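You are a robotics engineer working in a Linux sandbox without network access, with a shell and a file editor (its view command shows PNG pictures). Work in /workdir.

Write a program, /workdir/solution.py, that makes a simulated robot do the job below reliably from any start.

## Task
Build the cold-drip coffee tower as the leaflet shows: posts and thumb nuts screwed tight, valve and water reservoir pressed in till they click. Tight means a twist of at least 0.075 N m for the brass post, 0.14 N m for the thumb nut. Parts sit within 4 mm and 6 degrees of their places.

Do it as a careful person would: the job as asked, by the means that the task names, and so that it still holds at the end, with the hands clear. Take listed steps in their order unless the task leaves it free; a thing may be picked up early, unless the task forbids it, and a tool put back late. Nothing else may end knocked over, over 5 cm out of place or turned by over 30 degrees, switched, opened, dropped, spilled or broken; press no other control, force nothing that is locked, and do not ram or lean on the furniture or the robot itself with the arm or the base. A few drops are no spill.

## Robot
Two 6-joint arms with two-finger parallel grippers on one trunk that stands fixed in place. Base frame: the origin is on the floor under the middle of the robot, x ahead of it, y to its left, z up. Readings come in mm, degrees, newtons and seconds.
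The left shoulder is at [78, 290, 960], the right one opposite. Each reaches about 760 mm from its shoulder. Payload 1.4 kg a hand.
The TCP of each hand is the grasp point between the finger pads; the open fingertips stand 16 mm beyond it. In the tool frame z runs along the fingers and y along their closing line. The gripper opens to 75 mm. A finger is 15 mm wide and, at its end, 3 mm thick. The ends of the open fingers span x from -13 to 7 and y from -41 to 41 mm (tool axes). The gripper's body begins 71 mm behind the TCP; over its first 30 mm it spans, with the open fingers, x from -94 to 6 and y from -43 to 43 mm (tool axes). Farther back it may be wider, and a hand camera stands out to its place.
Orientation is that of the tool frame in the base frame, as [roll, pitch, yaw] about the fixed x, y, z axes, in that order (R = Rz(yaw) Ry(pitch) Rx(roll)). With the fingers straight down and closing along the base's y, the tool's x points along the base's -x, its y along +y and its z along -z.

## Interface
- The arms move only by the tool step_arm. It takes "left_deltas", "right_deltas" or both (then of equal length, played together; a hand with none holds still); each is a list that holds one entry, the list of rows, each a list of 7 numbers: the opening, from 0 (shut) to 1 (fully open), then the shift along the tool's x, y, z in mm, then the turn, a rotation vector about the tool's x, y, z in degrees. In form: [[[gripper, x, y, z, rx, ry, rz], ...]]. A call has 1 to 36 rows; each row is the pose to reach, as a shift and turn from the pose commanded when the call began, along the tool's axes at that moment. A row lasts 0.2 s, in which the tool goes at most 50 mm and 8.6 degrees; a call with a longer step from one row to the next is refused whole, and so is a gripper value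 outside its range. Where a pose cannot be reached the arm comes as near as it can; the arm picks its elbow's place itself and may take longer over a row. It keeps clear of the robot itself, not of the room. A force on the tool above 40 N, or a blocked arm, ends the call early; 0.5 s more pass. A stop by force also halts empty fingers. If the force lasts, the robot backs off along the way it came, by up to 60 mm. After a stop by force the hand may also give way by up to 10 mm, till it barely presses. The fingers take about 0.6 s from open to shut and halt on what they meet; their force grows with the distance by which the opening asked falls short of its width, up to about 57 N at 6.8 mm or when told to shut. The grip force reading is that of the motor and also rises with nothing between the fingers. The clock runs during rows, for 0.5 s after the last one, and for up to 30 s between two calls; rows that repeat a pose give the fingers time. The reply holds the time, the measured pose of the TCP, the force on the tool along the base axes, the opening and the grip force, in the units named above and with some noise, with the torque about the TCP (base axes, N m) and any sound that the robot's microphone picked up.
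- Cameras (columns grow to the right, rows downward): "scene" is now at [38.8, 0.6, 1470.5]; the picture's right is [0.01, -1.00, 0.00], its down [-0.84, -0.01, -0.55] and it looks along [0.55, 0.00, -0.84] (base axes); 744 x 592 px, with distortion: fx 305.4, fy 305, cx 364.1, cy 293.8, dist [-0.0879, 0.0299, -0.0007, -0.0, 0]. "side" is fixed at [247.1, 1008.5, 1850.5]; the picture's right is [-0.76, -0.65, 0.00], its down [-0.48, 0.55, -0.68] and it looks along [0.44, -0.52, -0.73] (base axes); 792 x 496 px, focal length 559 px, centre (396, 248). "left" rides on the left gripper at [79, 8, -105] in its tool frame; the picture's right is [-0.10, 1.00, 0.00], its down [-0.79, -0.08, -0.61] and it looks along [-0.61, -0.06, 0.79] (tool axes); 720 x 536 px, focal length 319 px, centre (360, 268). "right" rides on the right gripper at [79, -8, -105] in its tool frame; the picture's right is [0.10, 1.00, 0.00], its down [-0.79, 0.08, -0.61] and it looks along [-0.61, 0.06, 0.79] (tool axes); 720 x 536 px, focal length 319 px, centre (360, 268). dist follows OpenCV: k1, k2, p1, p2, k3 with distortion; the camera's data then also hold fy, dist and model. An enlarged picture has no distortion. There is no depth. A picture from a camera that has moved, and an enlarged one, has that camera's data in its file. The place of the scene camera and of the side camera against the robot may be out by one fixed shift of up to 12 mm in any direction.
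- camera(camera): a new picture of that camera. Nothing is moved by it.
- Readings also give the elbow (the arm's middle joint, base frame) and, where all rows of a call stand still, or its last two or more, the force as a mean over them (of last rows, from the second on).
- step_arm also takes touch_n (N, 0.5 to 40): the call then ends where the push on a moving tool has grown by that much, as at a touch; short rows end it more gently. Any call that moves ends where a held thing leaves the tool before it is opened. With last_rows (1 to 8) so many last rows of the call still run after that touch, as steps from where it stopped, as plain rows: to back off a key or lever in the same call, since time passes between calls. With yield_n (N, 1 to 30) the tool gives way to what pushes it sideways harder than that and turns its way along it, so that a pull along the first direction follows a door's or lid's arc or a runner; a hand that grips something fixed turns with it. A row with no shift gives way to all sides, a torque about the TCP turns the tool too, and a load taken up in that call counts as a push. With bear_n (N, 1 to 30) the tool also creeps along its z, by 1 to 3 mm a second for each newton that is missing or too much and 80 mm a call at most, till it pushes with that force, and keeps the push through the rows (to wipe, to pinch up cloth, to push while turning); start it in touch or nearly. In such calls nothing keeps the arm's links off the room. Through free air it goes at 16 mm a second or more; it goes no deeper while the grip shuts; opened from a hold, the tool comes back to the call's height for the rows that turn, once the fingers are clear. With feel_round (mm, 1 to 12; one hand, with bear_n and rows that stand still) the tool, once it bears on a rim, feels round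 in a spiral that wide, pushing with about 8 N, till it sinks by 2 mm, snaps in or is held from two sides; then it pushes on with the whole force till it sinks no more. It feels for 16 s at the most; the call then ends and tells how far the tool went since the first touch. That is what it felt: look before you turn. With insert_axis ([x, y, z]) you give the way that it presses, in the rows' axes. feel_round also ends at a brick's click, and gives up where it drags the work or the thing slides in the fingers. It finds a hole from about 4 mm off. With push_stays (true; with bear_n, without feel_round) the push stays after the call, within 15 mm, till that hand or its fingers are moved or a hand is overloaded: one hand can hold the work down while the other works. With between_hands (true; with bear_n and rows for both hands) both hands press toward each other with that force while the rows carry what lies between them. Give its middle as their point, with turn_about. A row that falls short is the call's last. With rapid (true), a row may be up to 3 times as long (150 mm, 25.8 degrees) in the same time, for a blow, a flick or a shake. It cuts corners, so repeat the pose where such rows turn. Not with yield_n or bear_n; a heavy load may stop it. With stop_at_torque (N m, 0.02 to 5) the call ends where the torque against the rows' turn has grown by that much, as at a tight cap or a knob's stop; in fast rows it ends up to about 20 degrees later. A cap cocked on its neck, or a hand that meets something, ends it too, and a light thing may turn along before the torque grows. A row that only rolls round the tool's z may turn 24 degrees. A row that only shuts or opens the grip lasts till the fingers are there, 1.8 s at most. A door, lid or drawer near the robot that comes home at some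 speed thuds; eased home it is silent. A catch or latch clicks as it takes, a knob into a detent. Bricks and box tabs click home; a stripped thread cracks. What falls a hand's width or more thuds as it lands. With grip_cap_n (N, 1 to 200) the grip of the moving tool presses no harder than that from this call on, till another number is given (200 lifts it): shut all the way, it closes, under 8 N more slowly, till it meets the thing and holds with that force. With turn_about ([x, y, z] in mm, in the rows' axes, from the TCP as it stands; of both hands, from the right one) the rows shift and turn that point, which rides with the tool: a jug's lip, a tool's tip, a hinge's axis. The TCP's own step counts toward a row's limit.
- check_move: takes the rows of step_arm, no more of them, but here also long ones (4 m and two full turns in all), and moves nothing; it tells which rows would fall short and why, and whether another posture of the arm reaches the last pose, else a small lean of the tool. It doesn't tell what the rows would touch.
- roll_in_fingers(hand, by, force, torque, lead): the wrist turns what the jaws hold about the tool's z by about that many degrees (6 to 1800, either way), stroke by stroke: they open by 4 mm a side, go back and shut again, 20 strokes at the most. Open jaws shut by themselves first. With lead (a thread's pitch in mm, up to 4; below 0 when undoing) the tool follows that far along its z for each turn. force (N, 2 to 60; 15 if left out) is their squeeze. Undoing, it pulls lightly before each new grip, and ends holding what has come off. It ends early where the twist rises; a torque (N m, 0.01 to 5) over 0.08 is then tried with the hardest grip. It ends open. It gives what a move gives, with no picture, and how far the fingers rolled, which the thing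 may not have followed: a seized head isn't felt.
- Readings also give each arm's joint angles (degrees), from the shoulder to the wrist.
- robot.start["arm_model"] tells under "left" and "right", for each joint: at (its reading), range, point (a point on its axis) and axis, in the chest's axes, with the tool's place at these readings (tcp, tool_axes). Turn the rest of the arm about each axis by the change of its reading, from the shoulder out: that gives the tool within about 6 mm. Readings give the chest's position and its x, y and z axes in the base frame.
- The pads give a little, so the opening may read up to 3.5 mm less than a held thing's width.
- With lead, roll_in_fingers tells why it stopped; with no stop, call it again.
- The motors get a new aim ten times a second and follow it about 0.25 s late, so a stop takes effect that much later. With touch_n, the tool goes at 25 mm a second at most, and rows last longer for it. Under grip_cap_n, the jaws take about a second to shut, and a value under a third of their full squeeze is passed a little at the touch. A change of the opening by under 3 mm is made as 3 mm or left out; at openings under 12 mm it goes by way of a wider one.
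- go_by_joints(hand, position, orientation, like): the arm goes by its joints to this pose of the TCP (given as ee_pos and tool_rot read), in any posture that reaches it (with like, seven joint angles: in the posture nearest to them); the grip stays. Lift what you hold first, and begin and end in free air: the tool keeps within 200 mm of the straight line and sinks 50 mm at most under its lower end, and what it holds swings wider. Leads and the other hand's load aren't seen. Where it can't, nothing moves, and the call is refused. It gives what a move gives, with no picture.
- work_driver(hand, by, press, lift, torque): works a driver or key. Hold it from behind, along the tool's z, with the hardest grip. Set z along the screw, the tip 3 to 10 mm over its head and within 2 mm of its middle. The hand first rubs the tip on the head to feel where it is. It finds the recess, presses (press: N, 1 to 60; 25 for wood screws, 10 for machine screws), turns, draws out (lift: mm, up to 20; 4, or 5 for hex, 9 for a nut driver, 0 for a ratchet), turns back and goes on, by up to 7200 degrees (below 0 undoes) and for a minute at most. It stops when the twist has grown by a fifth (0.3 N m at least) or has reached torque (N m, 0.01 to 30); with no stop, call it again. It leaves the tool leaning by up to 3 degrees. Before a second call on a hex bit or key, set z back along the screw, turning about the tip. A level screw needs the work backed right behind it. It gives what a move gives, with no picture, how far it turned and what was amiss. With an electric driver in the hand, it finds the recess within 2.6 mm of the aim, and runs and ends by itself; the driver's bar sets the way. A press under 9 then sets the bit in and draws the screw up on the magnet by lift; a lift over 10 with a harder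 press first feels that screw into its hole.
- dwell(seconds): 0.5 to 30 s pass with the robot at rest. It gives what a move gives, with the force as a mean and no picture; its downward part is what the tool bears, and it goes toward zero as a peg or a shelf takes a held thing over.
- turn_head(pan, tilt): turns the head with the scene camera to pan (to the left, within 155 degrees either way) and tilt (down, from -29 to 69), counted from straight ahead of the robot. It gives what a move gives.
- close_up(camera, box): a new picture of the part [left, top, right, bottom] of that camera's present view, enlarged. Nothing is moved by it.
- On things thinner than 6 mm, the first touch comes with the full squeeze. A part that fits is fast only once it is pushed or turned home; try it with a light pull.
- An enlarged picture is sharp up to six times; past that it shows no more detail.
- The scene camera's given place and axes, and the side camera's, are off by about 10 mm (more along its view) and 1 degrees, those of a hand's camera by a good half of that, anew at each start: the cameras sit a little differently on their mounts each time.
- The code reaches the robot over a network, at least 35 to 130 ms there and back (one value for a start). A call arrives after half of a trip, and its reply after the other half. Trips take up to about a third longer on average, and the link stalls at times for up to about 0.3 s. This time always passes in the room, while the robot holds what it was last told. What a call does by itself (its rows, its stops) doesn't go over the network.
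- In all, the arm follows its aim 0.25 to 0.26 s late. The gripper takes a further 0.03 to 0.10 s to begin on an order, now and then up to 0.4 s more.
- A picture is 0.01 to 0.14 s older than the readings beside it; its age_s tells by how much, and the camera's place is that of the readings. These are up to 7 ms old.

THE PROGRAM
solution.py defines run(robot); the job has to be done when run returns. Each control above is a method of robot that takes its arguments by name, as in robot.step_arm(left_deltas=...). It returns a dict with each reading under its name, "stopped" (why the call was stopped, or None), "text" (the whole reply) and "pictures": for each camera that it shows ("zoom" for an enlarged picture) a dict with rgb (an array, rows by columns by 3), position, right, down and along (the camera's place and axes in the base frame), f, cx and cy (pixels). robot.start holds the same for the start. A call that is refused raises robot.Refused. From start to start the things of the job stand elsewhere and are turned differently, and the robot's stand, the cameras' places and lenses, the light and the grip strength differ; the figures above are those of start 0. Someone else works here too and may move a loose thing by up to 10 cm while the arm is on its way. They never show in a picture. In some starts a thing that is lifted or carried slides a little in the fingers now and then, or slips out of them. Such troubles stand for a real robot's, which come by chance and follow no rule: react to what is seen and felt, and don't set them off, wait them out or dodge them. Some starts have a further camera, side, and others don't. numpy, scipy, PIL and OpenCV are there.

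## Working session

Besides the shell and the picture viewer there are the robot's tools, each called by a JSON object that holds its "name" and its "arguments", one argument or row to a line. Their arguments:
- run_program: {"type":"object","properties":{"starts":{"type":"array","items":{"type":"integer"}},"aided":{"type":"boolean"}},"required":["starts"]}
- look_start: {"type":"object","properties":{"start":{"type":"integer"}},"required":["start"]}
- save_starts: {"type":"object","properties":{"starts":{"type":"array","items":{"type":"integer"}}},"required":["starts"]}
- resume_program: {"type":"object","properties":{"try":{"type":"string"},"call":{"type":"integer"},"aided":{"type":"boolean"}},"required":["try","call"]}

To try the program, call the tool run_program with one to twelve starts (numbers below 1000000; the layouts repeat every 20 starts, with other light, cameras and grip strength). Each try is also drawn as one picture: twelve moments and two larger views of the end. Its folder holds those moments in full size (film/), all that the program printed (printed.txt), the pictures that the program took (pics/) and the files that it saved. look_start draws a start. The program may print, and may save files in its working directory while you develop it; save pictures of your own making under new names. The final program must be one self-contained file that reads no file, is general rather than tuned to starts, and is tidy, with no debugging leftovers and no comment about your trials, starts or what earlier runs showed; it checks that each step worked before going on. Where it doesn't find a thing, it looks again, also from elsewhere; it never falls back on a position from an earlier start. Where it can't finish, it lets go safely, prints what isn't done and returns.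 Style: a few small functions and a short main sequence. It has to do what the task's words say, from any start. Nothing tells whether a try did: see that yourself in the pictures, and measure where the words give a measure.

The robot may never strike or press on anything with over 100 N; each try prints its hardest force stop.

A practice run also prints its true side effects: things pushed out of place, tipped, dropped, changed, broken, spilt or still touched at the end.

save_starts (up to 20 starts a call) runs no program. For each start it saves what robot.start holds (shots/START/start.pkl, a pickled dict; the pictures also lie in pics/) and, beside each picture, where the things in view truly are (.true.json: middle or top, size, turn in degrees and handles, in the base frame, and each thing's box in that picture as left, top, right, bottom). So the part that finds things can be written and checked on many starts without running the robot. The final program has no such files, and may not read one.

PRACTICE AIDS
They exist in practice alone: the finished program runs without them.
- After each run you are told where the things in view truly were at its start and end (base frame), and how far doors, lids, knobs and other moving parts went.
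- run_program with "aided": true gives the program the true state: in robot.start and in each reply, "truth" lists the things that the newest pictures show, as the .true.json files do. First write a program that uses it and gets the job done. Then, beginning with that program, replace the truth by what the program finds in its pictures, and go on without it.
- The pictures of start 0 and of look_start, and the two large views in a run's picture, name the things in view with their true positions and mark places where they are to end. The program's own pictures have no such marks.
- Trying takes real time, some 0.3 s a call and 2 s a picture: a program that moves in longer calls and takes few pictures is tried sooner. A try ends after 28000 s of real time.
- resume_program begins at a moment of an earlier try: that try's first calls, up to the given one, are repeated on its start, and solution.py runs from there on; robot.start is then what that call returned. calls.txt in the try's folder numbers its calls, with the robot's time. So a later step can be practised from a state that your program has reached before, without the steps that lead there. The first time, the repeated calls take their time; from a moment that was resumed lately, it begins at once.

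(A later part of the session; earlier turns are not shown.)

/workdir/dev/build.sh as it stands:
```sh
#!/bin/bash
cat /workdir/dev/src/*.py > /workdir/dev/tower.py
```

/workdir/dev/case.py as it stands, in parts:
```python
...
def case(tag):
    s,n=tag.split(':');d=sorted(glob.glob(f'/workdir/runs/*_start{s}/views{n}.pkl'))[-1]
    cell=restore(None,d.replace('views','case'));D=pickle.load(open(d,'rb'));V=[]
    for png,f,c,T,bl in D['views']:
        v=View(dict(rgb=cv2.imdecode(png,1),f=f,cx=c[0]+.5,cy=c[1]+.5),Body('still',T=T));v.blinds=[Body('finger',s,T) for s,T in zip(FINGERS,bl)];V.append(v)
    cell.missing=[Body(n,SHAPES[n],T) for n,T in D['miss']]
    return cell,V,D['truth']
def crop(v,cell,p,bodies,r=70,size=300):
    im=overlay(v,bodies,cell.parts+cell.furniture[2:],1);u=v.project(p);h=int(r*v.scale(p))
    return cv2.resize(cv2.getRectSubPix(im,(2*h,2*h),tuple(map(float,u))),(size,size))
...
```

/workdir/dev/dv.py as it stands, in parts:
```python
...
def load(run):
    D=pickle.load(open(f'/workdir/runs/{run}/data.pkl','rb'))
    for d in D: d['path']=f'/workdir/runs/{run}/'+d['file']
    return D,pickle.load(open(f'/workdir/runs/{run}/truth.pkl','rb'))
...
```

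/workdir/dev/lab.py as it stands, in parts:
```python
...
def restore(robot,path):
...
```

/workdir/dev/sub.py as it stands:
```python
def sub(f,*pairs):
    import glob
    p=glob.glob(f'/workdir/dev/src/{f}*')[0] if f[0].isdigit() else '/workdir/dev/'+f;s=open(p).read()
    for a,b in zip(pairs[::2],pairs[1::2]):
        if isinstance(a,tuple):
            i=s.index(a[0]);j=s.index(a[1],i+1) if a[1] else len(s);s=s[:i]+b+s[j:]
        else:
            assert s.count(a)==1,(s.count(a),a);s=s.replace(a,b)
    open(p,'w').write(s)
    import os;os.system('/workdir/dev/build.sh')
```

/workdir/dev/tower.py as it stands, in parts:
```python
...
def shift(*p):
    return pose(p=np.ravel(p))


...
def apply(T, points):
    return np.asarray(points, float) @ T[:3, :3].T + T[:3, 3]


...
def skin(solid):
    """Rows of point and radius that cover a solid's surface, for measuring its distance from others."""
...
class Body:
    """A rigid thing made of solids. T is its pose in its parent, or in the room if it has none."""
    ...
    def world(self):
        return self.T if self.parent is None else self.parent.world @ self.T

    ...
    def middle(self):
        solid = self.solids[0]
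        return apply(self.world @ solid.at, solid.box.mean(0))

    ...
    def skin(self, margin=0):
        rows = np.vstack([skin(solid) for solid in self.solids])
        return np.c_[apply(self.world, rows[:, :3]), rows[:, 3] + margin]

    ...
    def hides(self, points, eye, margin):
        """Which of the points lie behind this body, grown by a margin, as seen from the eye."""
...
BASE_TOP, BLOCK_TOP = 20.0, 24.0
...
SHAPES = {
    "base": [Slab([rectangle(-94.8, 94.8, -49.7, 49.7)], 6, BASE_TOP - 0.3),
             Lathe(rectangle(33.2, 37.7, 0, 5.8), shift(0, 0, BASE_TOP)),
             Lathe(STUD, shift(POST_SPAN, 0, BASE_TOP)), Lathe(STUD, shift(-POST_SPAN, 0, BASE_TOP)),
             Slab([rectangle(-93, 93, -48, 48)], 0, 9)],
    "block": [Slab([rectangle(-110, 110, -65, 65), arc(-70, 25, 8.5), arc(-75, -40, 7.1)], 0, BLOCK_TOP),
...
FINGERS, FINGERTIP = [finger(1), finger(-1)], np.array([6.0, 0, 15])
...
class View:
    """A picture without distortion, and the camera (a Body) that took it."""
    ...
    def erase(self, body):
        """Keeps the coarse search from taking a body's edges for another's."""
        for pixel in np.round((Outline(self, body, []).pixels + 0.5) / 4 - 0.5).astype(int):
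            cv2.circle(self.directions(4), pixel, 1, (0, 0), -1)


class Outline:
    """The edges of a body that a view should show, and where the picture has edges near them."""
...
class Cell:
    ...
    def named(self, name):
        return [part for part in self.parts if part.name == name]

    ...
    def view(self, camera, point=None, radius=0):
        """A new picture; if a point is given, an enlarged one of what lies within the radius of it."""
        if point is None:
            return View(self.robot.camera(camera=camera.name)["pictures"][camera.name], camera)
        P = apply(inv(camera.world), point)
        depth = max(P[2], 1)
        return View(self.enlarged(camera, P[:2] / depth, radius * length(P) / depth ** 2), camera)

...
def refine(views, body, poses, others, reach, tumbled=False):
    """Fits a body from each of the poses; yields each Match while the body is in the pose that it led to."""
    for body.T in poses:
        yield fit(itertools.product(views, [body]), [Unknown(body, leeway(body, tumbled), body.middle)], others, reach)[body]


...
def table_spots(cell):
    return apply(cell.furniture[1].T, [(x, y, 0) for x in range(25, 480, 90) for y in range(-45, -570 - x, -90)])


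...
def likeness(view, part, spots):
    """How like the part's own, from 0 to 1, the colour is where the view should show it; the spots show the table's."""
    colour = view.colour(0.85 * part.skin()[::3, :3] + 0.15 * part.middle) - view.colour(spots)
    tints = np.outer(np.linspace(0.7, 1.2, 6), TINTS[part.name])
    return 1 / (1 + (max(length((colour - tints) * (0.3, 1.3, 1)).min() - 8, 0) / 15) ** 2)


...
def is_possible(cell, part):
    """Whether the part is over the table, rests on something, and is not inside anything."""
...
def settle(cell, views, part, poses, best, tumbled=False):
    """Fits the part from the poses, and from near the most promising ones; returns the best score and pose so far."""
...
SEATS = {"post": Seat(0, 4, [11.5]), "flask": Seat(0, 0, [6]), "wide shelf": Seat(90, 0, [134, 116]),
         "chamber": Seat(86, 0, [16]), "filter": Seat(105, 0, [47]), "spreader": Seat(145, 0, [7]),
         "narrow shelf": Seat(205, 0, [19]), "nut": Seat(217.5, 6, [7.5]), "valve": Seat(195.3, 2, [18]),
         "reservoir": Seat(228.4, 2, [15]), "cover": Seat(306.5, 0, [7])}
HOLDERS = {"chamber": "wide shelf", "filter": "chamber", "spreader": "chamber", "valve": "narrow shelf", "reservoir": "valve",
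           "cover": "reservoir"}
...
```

```bash
cd /workdir/dev; cat src/60_survey.py; cat t68.py; cat dry.sh; cat exp9.py
```

```text
# ---------------------------------------------------------------- finding things

SEEN = 0.52  # the share of its edges that a part shows at least when it is there


def leeway(body, tumbled=False):
    """How far (mm and degrees) a body may be from a guessed pose; unless it has tumbled, it keeps to the table."""
    stands = body.T[2, 2] > 0.99 and body.name not in CLICKS
    return [8, 8, 8, 10, 10, 10] if tumbled else [8, 8, 0.05, 0.02, 0.02, 6] if stands else [8, 8, 0.3, 1, 1, 10]


def level_head(view, bodies, reach, rises=(0,)):
    """Corrects the scene camera's height and tilt, so that bodies of known size and height fit its view."""
    movers, trials = [view.camera] + bodies, []
    starts, pixels = [body.T for body in movers], [view.project(body.middle) for body in bodies]
    for rise in rises:
        view.camera.T = shift(0, 0, rise) @ starts[0]
        for body, body.T, pixel in zip(bodies, starts[1:], pixels):
            body.T = shift(view.point_at(pixel, body.middle[2]) - body.middle) @ body.T
        unknowns = [Unknown(body, [60, 60, *leeway(body)[2:]], body.middle) for body in bodies]
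        matches = fit(itertools.product([view], bodies), unknowns + [Unknown(view.camera, [0, 0, 15, 0.5, 0.5, 0])], bodies, reach)
        trials.append((agreement(matches), [body.T for body in movers]))
    score, poses = max(trials, key=first)
    for body, T in zip(movers, poses):
        body.T = T
    return score


def find_table(view):
    """The table's rim, from where its green top ends in a picture as seen from above."""
    step, best = 4, (-np.inf, None)
    x, y = np.mgrid[-340:1300:step, -1100:1100:step]
    redness = np.clip(lookup(view.lab, *view.project(np.dstack([x, y, TABLE + 0 * x])).transpose(2, 0, 1))[..., 1], -8, 8)
    rim = TABLE_EDGES[0].edges(None, 2 * step)
    for yaw in np.arange(-60, 60, 1.5):
        T, template = pose(rot("z", yaw)) @ shift(0, 350, 0), np.zeros((240, 320), np.float32)
        for outside in range(-14, 15, step):
            cells = apply(T, rim[:, :3] + outside * np.cross(rim[:, 3:], UP))[:, :2] / step + (120.5, 160.5)
            np.add.at(template, tuple(cells.astype(int).clip(0, (239, 319)).T), np.sign(outside))
        _, score, _, (column, row) = cv2.minMaxLoc(cv2.matchTemplate(redness, template, cv2.TM_CCORR))
        best = max(best, (score, shift(x[row + 120, 0], y[0, column + 160], TABLE) @ T), key=first)
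    return Body("table", TABLE_EDGES, best[1])


def refine(views, body, poses, others, reach, tumbled=False):
    """Fits a body from each of the poses; yields each Match while the body is in the pose that it led to."""
    for body.T in poses:
        yield fit(itertools.product(views, [body]), [Unknown(body, leeway(body, tumbled), body.middle)], others, reach)[body]


def jiggled(part, size, tumbled):
    """Poses near the part's own."""
    moves = DICE.normal(0, size, (10, 6)) * (1, 1, tumbled, tumbled, tumbled, 1)
    return [shift(move[:3]) @ about(part.middle, turn(move[3:])) @ part.T for move in moves]


def furnish(cell, view, rises):
    """Finds the table, and with it the counter and the two leaflets."""
    table = find_table(view)
    leaflets = [Body("leaflet", FURNITURE["leaflet"], table.T @ place) for place in LEAFLETS]
    if rises:
        level_head(view, [table, leaflets[1]], 24, rises)
    for body in [table] + leaflets:
        poses = [body.T @ shift(x, 0, 0) for x in range(-24, 25, 8)]
        body.T = max(((m.share, body.T) for m in refine([view], body, poses, cell.parts, 10)), key=first)[1]
    cell.furniture[1:] = [Body(name, FURNITURE[name], table.T) for name in ("table", "counter")] + leaflets


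def table_spots(cell):
    return apply(cell.furniture[1].T, [(x, y, 0) for x in range(25, 480, 90) for y in range(-45, -570 - x, -90)])


@functools.cache
def restings(name):
    """The poses in which a part can rest on a table: those in which it stands firmly upright, and all others."""
    if name not in PINCHES:
        return [pose(rot("z", yaw)) for yaw in range(-180, 180 if name == "block" else 0, 5)], []
    profile, poses = SHAPES[name][0].loops[0], []
    hull = ConvexHull(np.vstack([profile, profile * (-1, 1)]))
    for ends, (outward, upward, offset) in zip(hull.points[hull.simplices], hull.equations):
        if outward > -1e-6 and upward > -0.99 and length(ends[0] - ends[1]) > 14:
            T = pose(rot("y", np.degrees(np.arctan2(outward, -upward))), -offset * UP)
            T = shift(-apply(T, SHAPES[name][0].box.mean(0)) * (1, 1, 0)) @ T
            poses += [pose(rot("z", yaw)) @ T for yaw in range(0, 360, 360 if upward > 0.99 else 4 if name == "post" else 15)]
    return ([], poses + [np.eye(4)]) if name in (*CLICKS, "post") else ([np.eye(4)], poses)


def likeness(view, part, spots):
    """How like the part's own, from 0 to 1, the colour is where the view should show it; the spots show the table's."""
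    colour = view.colour(0.85 * part.skin()[::3, :3] + 0.15 * part.middle) - view.colour(spots)
    tints = np.outer(np.linspace(0.7, 1.2, 6), TINTS[part.name])
    return 1 / (1 + (max(length((colour - tints) * (0.3, 1.3, 1)).min() - 8, 0) / 15) ** 2)


def guesses(cell, view, part, spots, poses, each):
    """The likeliest places of the part in these poses: so many for each of the spots, within 55 mm of it."""
    found, table = [], table_spots(cell)
    for spot in spots[view.shows(spots, -50)]:
        here = []
        for T in poses:
            part.T = shift(spot) @ T
            outline = Outline(view, part, [])
            if len(outline) > 30:
                scores, level = outline.votes(55 * view.scale(spot))
                _, score, _, best = cv2.minMaxLoc(scores)
                pixel = view.project(part.middle) + level * (np.array(best) - len(scores) // 2)
                part.T = shift(view.point_at(pixel, part.middle[2]) - part.middle) @ part.T
                here.append((score * likeness(view, part, table), part.T))
        found += heapq.nlargest(each, here, first)
    return [T for _, T in heapq.nlargest(30, found, first)]


def is_possible(cell, part):
    """Whether the part is over the table, rests on something, and is not inside anything."""
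    others, points = [body for body in cell.movables if part not in body.chain()], part.skin()[:, :3]
    twins = [other for other in others if other.name == part.name and length(part.middle - other.middle) < 12]
    depths, below = (-np.min([other.distance(points - z * UP, 60) for other in others + cell.furniture], 0) for z in (0, 4))
    return (cell.furniture[1].distance(np.array([[*part.middle[:2], TABLE - 5]]))[0] < 5 and below.max() > -3
            and depths.max() < 4 and np.mean(depths > 2) < 0.1 and not twins)


def rate(cell, views, part, poses, tumbled):
    """Fits the part from each of the poses; yields the score and the pose of each fit that is possible."""
    others = cell.movables + cell.furniture[2:]
    for match in refine(views, part, poses, others, 4, tumbled):
        if match.points > 40 and match.share > 0.2 and is_possible(cell, part):
            shown, whole = (np.array([len(Outline(view, part, hiding)) for view in views]) for hiding in (others, []))
            clear = shown / (whole + 10)
            tint = max(likeness(view, part, table_spots(cell)) for view in itertools.compress(views, clear >= 0.7 * clear.max()))
            yield match.share * tint * min(2 * shown.sum() / max(whole.sum(), 1), 1), part.T


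def settle(cell, views, part, poses, best, tumbled=False):
    """Fits the part from the poses, and from near the most promising ones; returns the best score and pose so far."""
    for found in heapq.nlargest(4, rate(cell, views, part, poses, tumbled), first):
        for size in (6, 3, 2) if max(best[0], found[0]) < cell.sure else ():
            found = max([found, *rate(cell, views, part, jiggled(part.at(found[1]), size, tumbled), tumbled)], key=first)
        best = max(best, found, key=first)
    part.T = best[1]
    return best


def search(cell, views, part, poses, best):
    """Looks for the part in these poses on the table, the block and the base, and then more closely round the likeliest place."""
    tops = [apply(body.T, [(x, 0, top) for x in (-60, 0, 60)]) for body, top in ((cell.block, BLOCK_TOP), (cell.base, BASE_TOP))
            if body in cell.parts and cell.attempt]
    spots = np.vstack([table_spots(cell), *tops])
    for each in (5, 30):
        if best[0] < cell.sure:
            best = settle(cell, views, part, [T for view in views for T in guesses(cell, view, part, spots, poses, each)], best)
            spots = np.array([[*part.middle[:2], TABLE]]) if best[0] else spots[:0]
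    return best


def search_askew(cell, views, part, places, best):
    """Looks for the part leaning on each of these places."""
    leans = [turn((x, y, 0)) for x, y in itertools.product(range(-30, 31, 5 if part.name in LONG else 10), repeat=2)]
    for place in places:
        if best[0] < cell.sure:
            poses = [pose(lean @ place[:3, :3]) for lean in leans]
            found = [T for view in views for T in guesses(cell, view, part, place[None, :3, 3], poses, 6)]
            best = settle(cell, views, part, found, best, True)
    return best


def triangulated(view, views, part):
    """Of the poses that look like the part's own in one view, that which suits the other views best, and how well."""
    start, middle, trials = part.T, part.middle, []
    ray = unit(view.camera.world[:3, 3] - middle)
    hinge = unit(np.cross(ray, start[:3, 2 if part.name in PINCHES else 0]))
    for rise, tilt in itertools.product(range(-40, 260, 12), range(-15, 16, 5) if part.name in LONG else [0]):
        part.T = shift(rise * ray) @ about(middle, turn(tilt * hinge)) @ start
        outlines = [Outline(other, part, []) for other in views]
        trials.append((sum(o.votes(6 * np.median(o.scale))[0].max() for o in outlines if len(o) > 30) - rise / 1000, part.T))
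    return max(trials, key=first)


def search_anyhow(cell, view, views, part, best):
    """Looks for the part at any height and tilt, round the places where one of the views shows something like it."""
    likely = guesses(cell, view, part, table_spots(cell), sum(restings(part.name), []), 1)[:5]
    spots = np.reshape([part.at(T).middle for T in likely], (-1, 3))
    attitudes = [pose(rot("z", yaw) @ rot("y", tilt)) @ shift(-part.solids[0].box.mean(0))
                 for tilt in range(0, 181, 18) for yaw in range(0, 360, 4 if part.name in LONG else 18)]
    poses = guesses(cell, view, part, spots, attitudes, 4)
    found = [triangulated(view, views, part) for _ in refine([view], part, poses, [], 4, True)]
    return settle(cell, views, part, [T for _, T in heapq.nlargest(10, found, first)], best, True)


def locate(cell, views, part, enough=SEEN):
    """Looks for a missing part: where it was, on the block, in the tower, and then all over the table."""
    places = [] if part.T is None else [part.T]
    places += [cell.block.T @ shift(peg) for peg in PEGS.get(part.name, []) if cell.block in cell.parts]
    places += [cell.base.T @ shift(x, 0, BASE_TOP + sum(SEATS[name][:2]))
               for name, x in STEPS if name == part.name and cell.base in cell.parts]
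    best = settle(cell, views, part, places, (0, part.T))
    for poses in restings(part.name) if best[0] < SEEN or cell.attempt else ():
        best = search(cell, views, part, poses, best)
    if views[1:]:
        best = search_askew(cell, views, part, places, best)
        for view in views:
            best = search_anyhow(cell, view, views, part, best) if best[0] < cell.sure else best
    if best[0] > enough:
        cell.missing.remove(part)
        cell.parts.append(part)
        for view in views:
            view.erase(part)
    return best[0]


def survey(cell, view):
    """Finds the furniture and the parts in a panorama, and corrects the scene camera by them."""
    furnish(cell, view, range(-30, 31, 10))
    locate(cell, [view], cell.base, 0.3)
    level_head(view, cell.parts or cell.furniture[3:], 4, range(-24, 25, 6))
    with supposing(cell.block, solids=SHAPES["block"] + STOCK):
        locate(cell, [view], cell.block)
    for part in list(cell.missing):
        locate(cell, [view], part)
    level_head(view, cell.parts or cell.furniture[3:], 4)
    furnish(cell, view, ())


def overview(cell, arm):
    """A view of the table from a hand's camera, which stays valid after the arm has gone again."""
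    aims = apply(cell.furniture[1].T, DICE.normal((220, -330 + 110 * arm.side, 0), (40, 40, 0), (8, 3)))
    tools = (tool_pose(aim, bearing(aim - arm_root(arm.side)), dip) @ shift(-CAMERA_IN_TOOL - distance * unit([-0.4, 0, 1]))
             for aim in aims for distance in (480, 420, 360) for dip in range(75, 30, -10))
    postures = (arm.posture_for(T, 6) for T in tools)
    cell.travel(arm, next((q for q in postures if q is not None and cell.clearance(arm, [q], 75)[0] > 30), None))
    view = cell.panorama(arm.camera, table_spots(cell))
    cell.refit([view], {}, 3, 10)
    view.camera, *view.blinds = (body.at(body.world) for body in [arm.camera] + arm.fingers)
    cell.park(arm)
    return view


def find_missing(cell, views, enough):
    for view, part in itertools.product(views, cell.parts if cell.missing else ()):
        view.erase(part)
    for part in list(cell.missing):
        locate(cell, views, part, enough)


def review(cell):
    """Checks that the loose parts are still where they were, and looks for those that are not, also from the hands."""
    top = [cell.base.middle + (SEATS["cover"].height + 50) * UP] if cell.missing and cell.base in cell.parts else []
    views = [cell.panorama(cell.head, np.vstack([table_spots(cell), *top]))]
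    clear_view = not any(arm.held for arm in cell.arms)
    loose = [part for part in cell.parts if part.parent is None and (clear_view or part is cell.base)]
    matches = cell.refit(views, {part: NUDGED for part in loose}, reach=4)
    for part in loose:
        if part is cell.doubted or matches[part].points > 40 and matches[part].share < 0.42:
            cell.lose(part)
    find_missing(cell, views, cell.sure)
    for arm in cell.arms:
        with contextlib.suppress(NoWay):
            views += [overview(cell, arm)] if cell.missing and not arm.held else []
    find_missing(cell, views, cell.strictness)


from case import *
for tag in sys.argv[1:]:
    tag,*att=tag.split('@');cell,V,tr=case(tag);cell.attempt=int(att[0]) if att else 1
    for v,p in itertools.product(V,cell.parts): v.erase(p)
    for b in list(cell.missing):
        t=time.process_time();s=locate(cell,V,b,.3)
        print(tag,b.name,len(V),'%.2f %.0fs'%(s,time.process_time()-t),b.T is not None and f'{b.middle.round()} {angle_between(b.T[:3,2],UP):.0f}','true',[(t['centre'],t['tilt']) for t in tr if NAME.get(t['name'])==b.name],flush=True)
export OMP_NUM_THREADS=1 OPENBLAS_NUM_THREADS=1
echo $1 | tr ' ' '\n' | xargs -P2 -I{} python dry.py {} "${@:2}" 2>&1 | sort -n
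"""practice only: the whole job, with parts let fall right over their seats"""
from exp3 import *
import exp3
rng=np.random.default_rng(START);DROP=[];FAIL=[]
PLAN={162:((0,),(1,2,4)),177:((),(0,4,5,6)),163:((12,),(8,10,11)),164:((0,1,5,8),(3,7)),165:((5,),(2,9,11,12))};tower.ATTEMPTS=6;WHERE=[0]
_send=Arm.send
def send(a,Q,push=0.,openings=None):
    if DROP and a.held and any(f.name==WHERE[0] for f in traceback.extract_stack()):
        DROP[0]-=1
        if DROP[0]>0: return _send(a,Q,push,openings)
        DROP.pop();k=1 if WHERE[0]=='pass_gate' else 4;Q=[*Q,*[Q[-1]]*6][:k+2]
        _send(a,Q,push,[0]*k+[min(a.gap+14,75)]*2);a.step([a.row()]*3);raise Trouble('dropped')
    return _send(a,Q,push,openings)
Arm.send=send
_check=tower.check_seat
def check_seat(*a):
    if FAIL: FAIL.pop();raise Trouble('faked')
    return _check(*a)
tower.check_seat=check_seat
_find=tower.find_missing
def find_missing(cell,views,enough):
    miss=list(cell.missing)
    if not miss: return
    with contextlib.redirect_stdout(None): save(cell,f'case{N[0]}')
    pickle.dump(dict(miss=[(b.name,b.T) for b in miss],truth=TRUTH[:],views=[(cv2.imencode('.png',v.rgb)[1],v.f,v.centre,v.camera.world,[b.T for b in v.blinds]) for v in views]),open(f'views{N[0]}.pkl','wb'))
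    t=time.process_time();S=[]
    def loc(*a): S.append(lab._locate(*a))
    tower.locate=loc;_find(cell,views,enough)
    for b,s in zip(miss,S):
        tr=[t for t in TRUTH if NAME.get(t['name'])==b.name]
        note('FIND',b.name,len(views),'%.2f %.0fs'%(s,time.process_time()-t),b in cell.parts and f'{b.middle.round()} {angle_between(b.T[:3,2],UP):.0f}','true',[(t['centre'],t['tilt']) for t in tr])
tower.find_missing=find_missing;TRUTH=[];tower.locate=lab._locate
_pan=Cell.panorama
def pan(cell,camera,pts):
    if camera is cell.head: cell.view(cell.head);TRUTH[:]=cell.robot.truth or []
    return _pan(cell,camera,pts)
Cell.panorama=pan
def do_step(cell,name,x):
    k=STEPS.index((name,x));note('STEP',k,name);d,f=PLAN[START]
    if k>max(d+f) or time.time()-T0>3900: raise Trouble('enough')
    DROP[:]=[int(rng.choice([1,1,2,3]))] if k in d else [2]*(k in f);WHERE[0]='pass_gate' if k in d else 'lift_off';n=N[0]
    try:
        with contextlib.redirect_stdout(None): save(cell,f'step{k}');exp3._do(cell,name,x)
    finally:
        if cell.attempt: print(f'{name[:3]}@{n}:{cell.attempt}',end=' ')
tower.do_step=do_step
```

```bash
cd /workdir/dev; export OMP_NUM_THREADS=1 OPENBLAS_NUM_THREADS=1; cat case.py; cat > t70.py <<'EOF'
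from case import *
for tag in sys.argv[1:]:
    cell,V,tr=case(tag);cell.attempt=1
    for erased in (0,1):
        if erased:
            for v,p in itertools.product(V,cell.parts): v.erase(p)
        for b in list(cell.missing):
            if b.name!='filter': continue
            T=cell.base.T@shift(0,0,BASE_TOP+SEATS['filter'].height)
            others=cell.movables+cell.furniture[2:]
            for i,v in enumerate(V):
                for m in refine([v],b,[T],others,4):
                    print(tag,erased,i,m.points,'%.2f'%m.share,b.middle.round(),is_possible(cell,b),len(Outline(v,b,others)),len(Outline(v,b,[])),'%.2f'%likeness(v,b,table_spots(cell)))
    print([(t['centre'],t['tilt']) for t in tr if NAME.get(t['name'])=='filter'])
EOF
python3 t70.py 165:528 165:540 165:558 165:570; sed -n 1,200p src/45_cell.py
```

```text
from lab import *
import lab,glob
lab.note=lambda *a:None;Cell.refit=lab._refit;tower.locate=lab._locate
def case(tag):
    s,n=tag.split(':');d=sorted(glob.glob(f'/workdir/runs/*_start{s}/views{n}.pkl'))[-1]
    cell=restore(None,d.replace('views','case'));D=pickle.load(open(d,'rb'));V=[]
    for png,f,c,T,bl in D['views']:
        v=View(dict(rgb=cv2.imdecode(png,1),f=f,cx=c[0]+.5,cy=c[1]+.5),Body('still',T=T));v.blinds=[Body('finger',s,T) for s,T in zip(FINGERS,bl)];V.append(v)
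    cell.missing=[Body(n,SHAPES[n],T) for n,T in D['miss']]
    return cell,V,D['truth']
def crop(v,cell,p,bodies,r=70,size=300):
    im=overlay(v,bodies,cell.parts+cell.furniture[2:],1);u=v.project(p);h=int(r*v.scale(p))
    return cv2.resize(cv2.getRectSubPix(im,(2*h,2*h),tuple(map(float,u))),(size,size))
if __name__=='__main__':
    ims=[]
    for tag in sys.argv[1:]:
        cell,V,tr=case(tag);v=V[0];P=v.project(table_spots(cell));a,b=np.maximum(P.min(0)-60,0).astype(int),(P.max(0)+60).astype(int)
        im=cv2.resize(v.rgb[a[1]:b[1],a[0]:b[0],::-1],(640,420),interpolation=cv2.INTER_AREA);cv2.putText(im,tag,(5,20),0,.7,(0,0,255),2);ims.append(im)
    while len(ims)%3: ims.append(0*im)
    cv2.imwrite('/tmp/a.jpg',np.vstack([np.hstack(ims[k:k+3]) for k in range(0,len(ims),3)]))
165:528 0 0 43 0.71 [581.  84. 884.] True 43 189 0.20
165:528 1 0 43 0.71 [581.  84. 884.] True 43 189 0.20
[([589.0, 80.0, 885.0], 0)]
165:540 0 0 43 0.71 [581.  84. 884.] True 43 189 0.20
165:540 0 1 22 0.77 [582.  84. 884.] True 22 172 0.09
165:540 0 2 18 0.58 [580.  84. 884.] True 13 160 0.09
165:540 1 0 43 0.71 [581.  84. 884.] True 43 189 0.20
165:540 1 1 22 0.77 [582.  84. 884.] True 22 172 0.09
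165:540 1 2 18 0.58 [580.  84. 884.] True 13 160 0.09
[([589.0, 80.0, 885.0], 0)]
165:558 0 0 44 0.71 [580.  84. 884.] True 43 189 0.19
165:558 1 0 44 0.71 [580.  84. 884.] True 43 189 0.19
[([589.0, 80.0, 885.0], 0)]
165:570 0 0 44 0.71 [580.  84. 884.] True 43 189 0.19
165:570 0 1 0 0.00 [579.  84. 884.] True 0 177 0.56
165:570 0 2 21 0.71 [582.  85. 884.] True 21 166 0.10
165:570 1 0 44 0.71 [580.  84. 884.] True 43 189 0.19
165:570 1 1 0 0.00 [579.  84. 884.] True 0 177 0.56
165:570 1 2 21 0.71 [582.  85. 884.] True 21 166 0.10
[([589.0, 80.0, 885.0], 0)]
# ---------------------------------------------------------------- the work cell

PARKED = np.array([-60.0, -20, 70, 60, 90, 0])
TILE = np.array([700, 546])  # the pixels that each enlarged picture adds to a panorama
CALIBRATION_POSES = [(340, 0, 65, 0), (340, -30, 50, 35), (290, -10, 80, -25), (350, 35, 60, 25), (400, 40, 40, -30),
                     (470, 0, 40, 0)]  # distance from the shoulder, heading, dip and roll


class Router:
    """Finds a path of postures that keeps room mm clear, or near its ends about as much as they have themselves."""

    def __init__(self, arm, goal, room, clearance):
        self.arm, self.room, self.clearance, self.ends = arm, room, clearance, np.array([arm.posture, goal])
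        at_ends = clearance(self.ends)
        if at_ends[1] < -2:
            raise NoWay(f"no room for the {arm.name} arm")
        self.least = np.clip(1, at_ends - 5, at_ends - 0.7)

    def is_free(self, a, b):
        for path in (densely([a, b], step) for step in (100, 14)):
            wanted = (self.least + 0.06 * span(path[:, None] - self.ends)).min(1)
            if (self.clearance(path) < np.minimum(wanted, self.room)).any():
                return False
        return True

    def stray(self, q):
        """A random posture near this one, more likely up and back."""
        T, size = forward(self.arm.side, q), DICE.choice((15, 40, 100))
        move = DICE.random(3) @ [UP, -T[:3, 2], 0.6 * DICE.normal(size=3)]
        return inverse(self.arm.side, pose(turn(DICE.normal(0, DICE.random() * size / 4, 3)) @ T[:3, :3], T[:3, 3] + size * move))

    def shorten(self, path):
        leap = next(k for k in range(len(path) - 1, 0, -1) if k == 1 or self.is_free(path[0], path[k]))
        return [path[0], *(self.shorten(path[leap:]) if leap < len(path) - 1 else path[-1:])]

    def find(self, slack):
        """Grows branches from both ends till two can be joined; bit by bit, it allows slack mm less room at the start."""
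        if self.is_free(*self.ends):
            return self.ends
        trees = [[[q]] for q in self.ends]
        for side in (0, 1) * 600:
            self.least[0] -= slack / 1200
            branch = trees[side][int(len(trees[side]) * DICE.random() ** 0.7)]
            q = self.stray(branch[-1])
            if self.arm.margin(q) > min(5, self.arm.margin(branch[-1])) and self.is_free(branch[-1], q):
                trees[side].append(branch + [q])
                other = max(trees[1 - side], key=lambda other: len(other) * DICE.random())
                if self.is_free(q, other[-1]):
                    return self.shorten((branch + [q] + other[::-1])[::1 - 2 * side])
        raise NoWay(f"no free way for the {self.arm.name} arm")


class Cell:
    """The robot and all that is known to be round it."""

    def __init__(self, robot):
        self.robot = robot
        self.arms = [Arm(robot, "left", 1), Arm(robot, "right", -1)]
        self.arms[0].partner, self.arms[1].partner = self.arms[::-1]
        self.head = Body("scene", T=given_pose(robot.start["pictures"]["scene"]))
        self.furniture = [Body("trunk", TRUNK, np.eye(4))]
        self.missing, self.parts = [Body(name, SHAPES[name]) for name in SHAPES for _ in PEGS.get(name, "1")], []
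        self.base, self.block = self.missing[:2]
        self.attempt, self.doubted = 0, None  # how often the present step has gone wrong; a part that a hand has missed

    def named(self, name):
        return [part for part in self.parts if part.name == name]

    def lose(self, part):
        self.parts.remove(part)
        self.missing.append(part)
        part.T, part.parent = None if part.parent else part.T, None

    @property
    def strictness(self):
        """A part that shows less than this share of its edges counts as moved."""
        return 0.45 - 0.018 * self.attempt

    @property
    def sure(self):
        """The search for a part ends at a place where it shows this share of its edges."""
        return min(0.64 + 0.07 * self.attempt, 0.9)

    @property
    def movables(self):
        return self.parts + self.arms[0].bodies + self.arms[1].bodies

    def enlarged(self, camera, slope, spread):
        """An enlarged picture round a ray of the camera; slope and spread (upward) are tangents of angles."""
        lens = self.robot.start["pictures"][camera.name]
        size, (k1, k2), r2 = np.array(lens["rgb"].shape[1::-1]), lens.get("dist", (0, 0))[:2], slope @ slope
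        half = size * np.clip(lens["f"] * spread / size[1], 1 / 12, 1 / 2.2)
        centre = np.clip([lens["cx"], lens["cy"]] + lens["f"] * slope * (1 + k1 * r2 + k2 * r2 ** 2), half, size - half)
        box = [int(x) for x in np.r_[centre - half, centre + half]]
        return self.robot.close_up(camera=camera.name, box=box)["pictures"]["zoom"]

    def view(self, camera, point=None, radius=0):
        """A new picture; if a point is given, an enlarged one of what lies within the radius of it."""
        if point is None:
            return View(self.robot.camera(camera=camera.name)["pictures"][camera.name], camera)
        P = apply(inv(camera.world), point)
        depth = max(P[2], 1)
        return View(self.enlarged(camera, P[:2] / depth, radius * length(P) / depth ** 2), camera)

    def panorama(self, camera, points):
        """A view of all the points, put together from enlarged pictures."""
        P, f = apply(inv(camera.world), points), 1400 if camera is self.head else 750
        pixels = f * np.clip(P[:, :2] / np.maximum(P[:, 2:], 1), (-0.85, -0.65), (0.85, 0.65))
        counts = np.ceil((np.ptp(pixels, axis=0) + 0.15 * f) / TILE).astype(int)
        size = counts * TILE
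        corner, rgb = (pixels.min(0) + pixels.max(0) - size) / 2, np.zeros((*size[::-1], 3), np.uint8)
        for index in np.ndindex(*counts):
            tile = self.enlarged(camera, (corner + np.add(index, 0.5) * TILE) / f, 0.53 * TILE[1] / f)
            k = f / tile["f"]
            warp = np.c_[k * np.eye(2), -corner - 0.5 - k * (np.array([tile["cx"], tile["cy"]]) - 0.5)]
            cv2.warpAffine(np.ascontiguousarray(tile["rgb"], np.uint8), warp, size, rgb, borderMode=cv2.BORDER_TRANSPARENT)
        return View({"rgb": rgb, "f": f, "cx": -corner[0], "cy": -corner[1]}, camera)

    def refit(self, views, freedoms, doubt=1.5, reach=6.0):
        """Fits the cameras, which may be off by doubt mm, and the bodies that are given a freedom, to the views."""
        unknowns = [Unknown(body, spread, apply(body.T @ inv(body.world), body.middle)) for body, spread in freedoms.items()]
        cameras = [view.camera for view in views]
        for arm in self.arms:
            if arm.camera in cameras:
                arm.frame.T = arm.root
                unknowns.append(Unknown(arm.frame, [doubt] * 3 + [doubt / 5] * 3, arm.hand.world[:3, 3]))
        if self.head in cameras:
            unknowns.append(Unknown(self.head, [0.1] * 3 + [0.02] * 3))
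        return fit(itertools.product(views, self.parts), unknowns, self.movables, reach)

    def look(self, arm, point):
        """Views of the point from the arm's own camera, and from the others that face it."""
        views = [self.view(arm.camera), self.view(self.head, point, 130)]
        helper = arm.partner.camera
        if angle_between(apply(inv(helper.world), point), UP) < 42:
            views.append(self.view(helper, point, 95))
        return views

    def clearance(self, arm, postures, gap, ignore=(), caution=3):
        """For each posture, the least distance of the arm and its load from anything else."""
        load = [arm.held] if arm.held and arm.held not in ignore else []
        probes, own = [], []
        for q in postures:
            arm.show(q, gap)
            tip = np.vstack([arm.hand.skin(caution)] + [body.skin() for body in arm.fingers + load])
            own.append(min((link.distance(tip[::5, :3], 100) - tip[::5, 3]).min() for link in arm.links[:2]))
            probes.append(np.vstack([tip] + [link.skin(caution + 3) for link in arm.links[1:]]))
        arm.show(arm.posture, arm.gap)
        rows = np.vstack(probes)
        others = [b for b in self.furniture + self.movables if b not in arm.bodies + load and b not in ignore]
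        distance = np.min([body.distance(rows[:, :3], 120) for body in others], 0) - rows[:, 3]
        return np.minimum(distance.reshape(len(probes), -1).min(1), own)

    def room(self, arm, poses, ignore=()):
        """The least clearance of the arm in these poses of its tool; minus infinity if it does not reach them."""
        way = [arm.posture_for(T) for T in poses]
        return -np.inf if any(q is None for q in way) else self.clearance(arm, way, arm.gap, ignore).min()

    def travel(self, arm, goal, room=20.0):
        """Moves to a posture round all that is in the way, and the more slowly the nearer it passes."""
        if goal is None:
            raise NoWay(f"the {arm.name} arm cannot reach that far")
        clearance = functools.partial(self.clearance, arm, gap=max(arm.gap, arm.opening))
        path = densely(Router(arm, goal, room, clearance).find(self.attempt), 20)[1:]
        arm.follow(path, np.clip(2.5 * clearance(path), 12, 28 if arm.held else 75), free=True)

    def park(self, arm):
        if length(arm.posture - PARKED) > 5:
            self.travel(arm, PARKED)

    def calibrate(self, arm):
        """Learns the arm's errors from pictures of the parts, taken in several postures."""
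        ahead, doubt = unit((np.mean([part.middle for part in self.parts], 0) - arm_root(arm.side)) * [1, 1, 0]), 15.0
        for distance, heading, dip, roll in CALIBRATION_POSES:
            T = tool_pose(arm_root(arm.side) + distance * ahead, bearing(ahead) + heading * arm.side, dip, roll * arm.side)
            postures = (arm.posture_for(shift(0, 0, z) @ T, 8) for z in range(-50, 200, 25))
            q = next((q for q in postures if q is not None and self.clearance(arm, [q], 75)[0] > 25 + 2 * doubt), None)
            if q is not None:
                self.travel(arm, q, 20 + 2 * doubt)
                if agreement(self.refit([self.view(arm.camera)], {}, doubt, 3 * doubt)) > 0.45:
                    arm.learn()
                    doubt = max(doubt / 3, 2.5)
                arm.frame.T = arm.root
        if len(arm.samples) < 3:
            raise Trouble(f"the {arm.name} hand's camera does not recognise the parts")

    def fit_mount(self, arm):
        """Finds where the camera sits on its hand, from the outline of the fingers at two openings."""
        sightings = []
        for opening in (20, 75):
            arm.spread(opening)
            outlines = [Body("outline", [Wire(FINGER_OUTLINE * [1, side, 1])], shift(0, side * arm.gap / 2, 0), arm.hand)
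                        for side in (1, -1)]
            sightings += itertools.product([self.view(arm.camera)], outlines)
        fit(sightings, [Unknown(arm.camera, [8, 8, 8, 0.5, 0.5, 0.5])], [], 25)
```

```bash
cd /workdir/dev; export OMP_NUM_THREADS=1 OPENBLAS_NUM_THREADS=1; ls /workdir/runs/*_start165/views*.pkl /workdir/runs/044*/views*.pkl | xargs -n1 dirname | sort | uniq -c; cat > t71.py <<'EOF'
from case import *
ims=[]
for tag in sys.argv[1:]:
    cell,V,tr=case(tag)
    p=apply(cell.base.T,(0,0,BASE_TOP+120))
    for v in V: ims.append(crop(v,cell,p,[],60,360))
cv2.imwrite('/tmp/a.jpg',np.hstack(ims))
EOF
python3 t71.py 165:540; grep -n "TINTS" -A4 src/25_parts.py | head -20; grep -n '"filter"\|"chamber"' src/25_parts.py; sed -n 1,120p src/30_vision.py
```

```text
      8 /workdir/runs/044_start162
      6 /workdir/runs/044_start163
      8 /workdir/runs/044_start164
     20 /workdir/runs/044_start165
      4 /workdir/runs/044_start177
38:TINTS = {"base": (-22, 19, 3), "block": (32, 12, 7), "wide shelf": (5, 34, 26), "narrow shelf": (-14, 21, 5), "post": (0, 23, 36),
39-         "flask": (7, 2, -8), "chamber": (-9, 19, 19), "filter": (26, 9, -15), "spreader": (20, 10, -6), "nut": (-30, 12, -3),
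40-         "valve": (9, 18, 37), "reservoir": (19, 2, -24), "cover": (-26, 19, 6)}  # Lab colours, less the table's
41-PEGS = {"post": [(20, 35, BLOCK_TOP), (85, 35, BLOCK_TOP)], "nut": [(10, -40, BLOCK_TOP), (75, -40, BLOCK_TOP)],
42-        "valve": [(-75, -40, 2)], "reservoir": [(-70, 25, 9)]}  # where the block has room for parts
28:    "chamber": [Lathe([(0, 0), (16, 0), (17.5, 1.5), (17.5, 16), (26, 16), (26, 66), (23, 66), (23, 19), (0, 19)])],
29:    "filter": [Lathe([(0, 0), (21.5, 0), (21.5, 4), (2.8, 4), (2.8, 24), (5.5, 24), (5.5, 38), (0, 38)])],
39:         "flask": (7, 2, -8), "chamber": (-9, 19, 19), "filter": (26, 9, -15), "spreader": (20, 10, -6), "nut": (-30, 12, -3),
# ---------------------------------------------------------------- fitting edges to pictures

Match = collections.namedtuple("Match", "points share")
FIELD = np.array([1.11, 0.83])  # half of what every camera takes in, as tangents of angles


def given_pose(picture):
    R = np.array([picture["right"], picture["down"], picture["along"]], float).T
    return pose(Rotation.from_matrix(R).as_matrix(), picture["position"])


def lookup(image, u, v):
    return cv2.remap(image, np.float32(u), np.float32(v), cv2.INTER_LINEAR, borderMode=cv2.BORDER_REPLICATE)


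class View:
    """A picture without distortion, and the camera (a Body) that took it."""

    def __init__(self, picture, camera):
        self.camera, self.f = camera, picture["f"]
        self.centre = np.array([picture["cx"], picture["cy"]]) - 0.5
        self.rgb = np.ascontiguousarray(picture["rgb"], np.uint8)
        self.size = np.array(self.rgb.shape[1::-1])
        lab = cv2.cvtColor(np.float32(self.rgb) / 255, cv2.COLOR_RGB2Lab)
        self.lab = cv2.GaussianBlur(lab, (0, 0), 0.8)
        self.grain = max(np.median(length(np.gradient(self.lab[::4], axis=1))), 0.25)
        self.levels, self.blinds = {}, []  # blinds: what stood before the camera, and has gone since

    def project(self, points):
        P = apply(inv(self.camera.world), points)
        return self.centre + self.f * P[..., :2] / np.maximum(P[..., 2:], 1.0)

    def point_at(self, pixel, height):
        """The point at this height that a pixel shows."""
        C = self.camera.world
        ray = C[:3, :3] @ np.r_[(pixel - self.centre) / self.f, 1]
        return C[:3, 3] + ray * (height - C[2, 3]) / min(ray[2], -0.05)

    def scale(self, point):
        """Pixels per mm at a point."""
        return self.f / np.maximum(apply(inv(self.camera.world), point)[..., 2], 20.0)

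    def shows(self, points, border=5):
        pixels = self.project(points)
        return ((pixels > border) & (pixels < self.size - border - 1) & (np.abs(pixels - self.centre) < self.f * FIELD)).all(-1)

    def colour(self, points):
        shown = self.shows(points)
        return np.median(lookup(self.lab, *self.project(points[shown | ~shown.any()]).T[:, None])[0], 0)

    def directions(self, level):
        """Edge direction at each pixel of the reduced picture, as a doubled angle of length 0 to 1."""
        if level not in self.levels:
            lab = cv2.resize(self.lab, None, fx=1 / level, fy=1 / level, interpolation=cv2.INTER_AREA)
            gy, gx = np.gradient(cv2.GaussianBlur(lab, (0, 0), 0.6), axis=(0, 1))
            total = (gx * gx + gy * gy).sum(2) + (1.2 + 1.5 * self.grain) ** 2
            self.levels[level] = np.dstack([(gx * gx - gy * gy).sum(2) / total, (2 * gx * gy).sum(2) / total])
        return self.levels[level]

    def erase(self, body):
        """Keeps the coarse search from taking a body's edges for another's."""
        for pixel in np.round((Outline(self, body, []).pixels + 0.5) / 4 - 0.5).astype(int):
            cv2.circle(self.directions(4), pixel, 1, (0, 0), -1)


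class Outline:
    """The edges of a body that a view should show, and where the picture has edges near them."""

    def __init__(self, view, body, others):
        self.view, self.body = view, body
        eye = view.camera.world[:3, 3]
        self.extent = length(np.ptp(body.solids[0].box, axis=0))
        self.step = max(3.5 / view.scale(body.middle), 1.0 + self.extent / 110)
        rows = body.edges(eye, self.step)
        rows = rows[view.shows(rows[:, :3])]
        rows = rows[~body.hides(rows[:, :3], eye, -0.25)]
        for other in others and others + view.blinds:
            if other is not body and len(rows):
                rows = rows[~other.hides(rows[:, :3], eye, 0.4 if other.name in SHAPES else 1.5)]
        self.local = apply(inv(body.world), rows[:, :3])
        self.pixels = view.project(rows[:, :3])
        self.scale = view.scale(rows[:, :3])
        tangent = unit(view.project(rows[:, :3] + 0.1 * rows[:, 3:]) - self.pixels)
        self.normal = tangent[:, ::-1] * [1, -1]

    def __len__(self):
        return len(self.local)

    def votes(self, reach):
        """How well the edges match for each shift of up to reach pixels, and the grid's step."""
        level = int(np.clip(reach / 12, 1, 4))
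        field, n = self.view.directions(level), int(reach / level) + 1
        at = np.round((self.pixels + 0.5) / level - 0.5).astype(int)
        low, high = at.min(0), at.max(0)
        template = np.zeros((*(high - low + 1)[::-1], 2), np.float32)
        nx, ny = self.normal.T
        np.add.at(template, tuple((at - low).T[::-1]), np.c_[nx * nx - ny * ny, 2 * nx * ny] / len(at))
        padded = cv2.copyMakeBorder(field, n, n + 1, n, n + 1, cv2.BORDER_CONSTANT)
        window = padded[low[1]:high[1] + 2 * n + 1, low[0]:high[0] + 2 * n + 1]
        return cv2.matchTemplate(window, template, cv2.TM_CCORR), level

    def match_whole(self, reach):
        """Aims every edge at the best common shift."""
        score, level = self.votes(max(reach * np.median(self.scale), 4))
        n = len(score) // 2
        offsets = np.stack(np.meshgrid(*[np.arange(-n, n + 1)] * 2), -1)
        best = np.unravel_index(np.argmax(score * (1 - 0.2 * (length(offsets) / n) ** 2)), score.shape)
        self.offsets = (self.normal @ (offsets[best] * level))[:, None]
        self.strength = np.full_like(self.offsets, np.clip(score[best] * 2 - 0.3, 0.01, 1) * min(1, 60 / len(self)))

    def match_each(self, reach):
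        """Finds the three strongest picture edges across each edge point."""
        n = int(np.clip(reach * np.median(self.scale), 3, 24)) + 2
        across, strip = np.arange(-n, n + 1), 0
        for slide in (-2, -1, 0, 1, 2):
            at = self.pixels + slide * self.normal[:, ::-1] * [1, -1]
            strip += lookup(self.view.lab, *(at[:, k, None] + self.normal[:, k, None] * across for k in (0, 1))) / 5
        slope = length(np.gradient(strip, axis=1))
        left, mid, right = slope[:, :-2], slope[:, 1:-1], slope[:, 2:]
        peak = np.where((mid >= left) & (mid > right), mid, 0)
```

View /tmp/a.jpg

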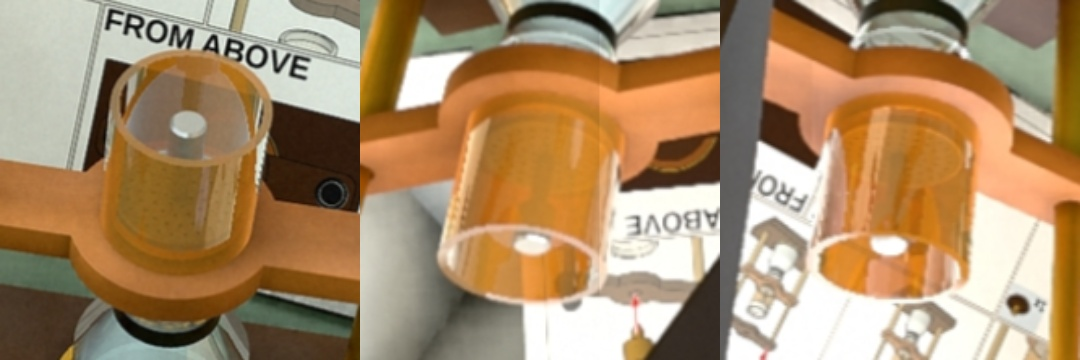

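```bash
cd /workdir/dev; export OMP_NUM_THREADS=1 OPENBLAS_NUM_THREADS=1; cp tower.py tower_v11a.py; cat > /tmp/e.py <<'EOF'
import sys; sys.path.insert(0,'/workdir/dev')
from sub import sub
sub('60','''def likeness(view, part, spots):
    """How like the part's own, from 0 to 1, the colour is where the view should show it; the spots show the table's."""
    colour = view.colour(0.85 * part.skin()[::3, :3] + 0.15 * part.middle) - view.colour(spots)
''','''def likeness(view, part, spots, hiding=()):
    """How like the part's own, from 0 to 1, the colour is where the view should show it; the spots show the table's."""
    points = 0.85 * part.skin()[::3, :3] + 0.15 * part.middle
    for body in hiding:
        hidden = body.hides(points, view.camera.world[:3, 3], 0)
        points = points[~hidden | hidden.all()]
    colour = view.colour(points) - view.colour(spots)
''','''    others = cell.movables + cell.furniture[2:]
    for match in refine(views, part, poses, others, 4, tumbled):''','''    others, holders = cell.movables + cell.furniture[2:], holders_of(cell, part)
    for match in refine(views, part, poses, others, 4, tumbled):''',
'for hiding in (others, []))','for hiding in (others, holders))',
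'''            tint = max(likeness(view, part, table_spots(cell)) for view in itertools.compress(views, clear >= 0.7 * clear.max()))
''','''            clearest = itertools.compress(views, clear >= 0.7 * clear.max())
            tint = max(likeness(view, part, table_spots(cell), holders) for view in clearest)
''')
sub('70','''def seat_of(cell, part, x):
    """The pose of the part in the tower, turned as little from its present one as its symmetry allows."""
    place = next((holder.T[:2, 3] for holder in cell.named(HOLDERS.get(part.name)) if holder.parent is cell.base), (x, 0))
''','''def holders_of(cell, part):
    return [holder for holder in cell.named(HOLDERS.get(part.name)) if holder.parent is cell.base]


def seat_of(cell, part, x):
    """The pose of the part in the tower, turned as little from its present one as its symmetry allows."""
    place = next((holder.T[:2, 3] for holder in holders_of(cell, part)), (x, 0))
''')
EOF
python3 /tmp/e.py; cat > t72.py <<'EOF'
from case import *
import glob,re
for d in sorted(glob.glob('/workdir/runs/04[34]_start*/views*.pkl')):
    cell=restore(None,d.replace('views','case'));D=pickle.load(open(d,'rb'))
    if not any(p.name=='chamber' and p.parent is cell.base for p in cell.parts) or any(p.name=='spreader' and p.parent is cell.base for p in cell.parts): continue
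    V=[]
    for png,f,c,T,bl in D['views']:
        v=View(dict(rgb=cv2.imdecode(png,1),f=f,cx=c[0]+.5,cy=c[1]+.5),Body('still',T=T));v.blinds=[Body('finger',s,T) for s,T in zip(FINGERS,bl)];V.append(v)
    cell.parts=[p for p in cell.parts if p.name!='filter']
    b=Body('filter',SHAPES['filter']);cell.attempt=1
    T=cell.base.T@shift(0,0,BASE_TOP+SEATS['filter'].height)
    print(d[14:],len(V),'%.2f'%settle(cell,V,b,[T],(0,T))[0],b.middle.round(),[(t['centre'],t['tilt']) for t in D['truth'] if NAME.get(t['name'])=='filter'],flush=True)
EOF
python3 t72.py
```

```text
043_start163/views543.pkl 1 0.00 [578. -60. 884.] [([572.0, -65.0, 885.0], 0)]
044_start165/views528.pkl 1 0.64 [581.  84. 884.] [([589.0, 80.0, 885.0], 0)]
044_start165/views540.pkl 3 0.67 [581.  84. 884.] [([589.0, 80.0, 885.0], 0)]
044_start165/views558.pkl 1 0.63 [581.  84. 884.] [([589.0, 80.0, 885.0], 0)]
044_start165/views570.pkl 3 0.71 [581.  84. 884.] [([589.0, 80.0, 885.0], 0)]
044_start165/views587.pkl 1 0.63 [581.  84. 884.] [([589.0, 80.0, 885.0], 0)]
044_start165/views599.pkl 3 0.57 [580.  84. 884.] [([589.0, 80.0, 885.0], 0)]
044_start165/views615.pkl 1 0.60 [580.  84. 884.] [([589.0, 80.0, 885.0], 0)]
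044_start165/views627.pkl 3 0.62 [581.  84. 884.] [([589.0, 80.0, 885.0], 0)]
044_start165/views641.pkl 1 0.62 [580.  84. 884.] [([589.0, 80.0, 885.0], 0)]
044_start165/views653.pkl 3 0.66 [581.  84. 884.] [([589.0, 80.0, 885.0], 0)]
044_start177/views578.pkl 1 0.05 [586. -53. 884.] [([399.0, -189.0, 759.0], 0)]
044_start177/views645.pkl 1 0.69 [581. -62. 884.] [([568.0, -65.0, 885.0], 0)]
```

```bash
cd /workdir/dev; export OMP_NUM_THREADS=1 OPENBLAS_NUM_THREADS=1; (python3 t68.py 165:528 165:540 165:558@2 > /tmp/o1 2>&1 &  python3 t68.py 165:570@2 177:578 177:645 > /tmp/o2 2>&1; wait); cat /tmp/o1 /tmp/o2; ls /workdir/runs/044_start164; grep -n "" /workdir/runs/044_start164/log.txt 2>/dev/null | head -5
```

```text
filter 0.64; 165:528 filter 1 0.64 11s [581.  84. 884.] 0 true [([589.0, 80.0, 885.0], 0)]
filter 0.67; 165:540 filter 3 0.67 88s [581.  84. 884.] 0 true [([589.0, 80.0, 885.0], 0)]
spreader 0.86; 165:558 spreader 1 0.86 3s [532. 261. 750.] 0 true [([540.0, 255.0, 749.0], 0)]
filter 0.68; 165:558 filter 1 0.68 16s [541. 260. 753.] 115 true [([589.0, 80.0, 885.0], 0)]
filter 0.71; 165:570 filter 3 0.71 85s [581.  84. 884.] 0 true [([589.0, 80.0, 885.0], 0)]
filter 0.77; 177:578 filter 1 0.77 2s [ 411. -187.  759.] 0 true [([399.0, -189.0, 759.0], 0)]
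spreader 0.9; 177:645 spreader 1 0.90 3s [546. 142. 750.] 0 true [([536.0, 139.0, 749.0], 0)]
calls.txt
case214.pkl
case226.pkl
case236.pkl
case248.pkl
case258.pkl
case270.pkl
case290.pkl
case302.pkl
film
film.png
log.pkl
moves.txt
odd.txt
pics
printed.txt
solution.py
step0.pkl
step1.pkl
v0026l0.jpg
v0028l0.jpg
v0030l0.jpg
v0032l0.jpg
v0034l0.jpg
v0036l0.jpg
v0044r0.jpg
v0046r0.jpg
v0048r0.jpg
v0050r0.jpg
v0052r0.jpg
v0054r0.jpg
v0062s0.jpg
v0065r0.jpg
v0065s1.jpg
v0077l2.jpg
v0077r0.jpg
v0077s1.jpg
v0095s0.jpg
v0098r0.jpg
v0098s1.jpg
v0103r0.jpg
v0103s1.jpg
v0112l0.jpg
v0112r2.jpg
v0112s1.jpg
v0118l0.jpg
v0118r2.jpg
v0118s1.jpg
v0122l0.jpg
v0122r2.jpg
v0122s1.jpg
v0126l0.jpg
v0126r2.jpg
v0126s1.jpg
v0136l0.jpg
v0136r2.jpg
v0136s1.jpg
v0148l0.jpg
v0148r2.jpg
v0148s1.jpg
v0160l0.jpg
v0160r2.jpg
v0160s1.jpg
v0170s0.jpg
v0173r0.jpg
v0173s1.jpg
v0184l2.jpg
v0184r0.jpg
v0184s1.jpg
v0198s0.jpg
v0200r0.jpg
v0200s1.jpg
v0203r0.jpg
v0203s1.jpg
v0214s0.jpg
v0219l0.jpg
v0225r0.jpg
v0236s0.jpg
v0241l0.jpg
v0247r0.jpg
v0258s0.jpg
v0263l0.jpg
v0269r0.jpg
v0274r0.jpg
v0274s1.jpg
v0290s0.jpg
v0295l0.jpg
v0301r0.jpg
v0306l0.jpg
v0306s1.jpg
views214.pkl
views226.pkl
views236.pkl
views248.pkl
views258.pkl
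views270.pkl
views290.pkl
views302.pkl
```

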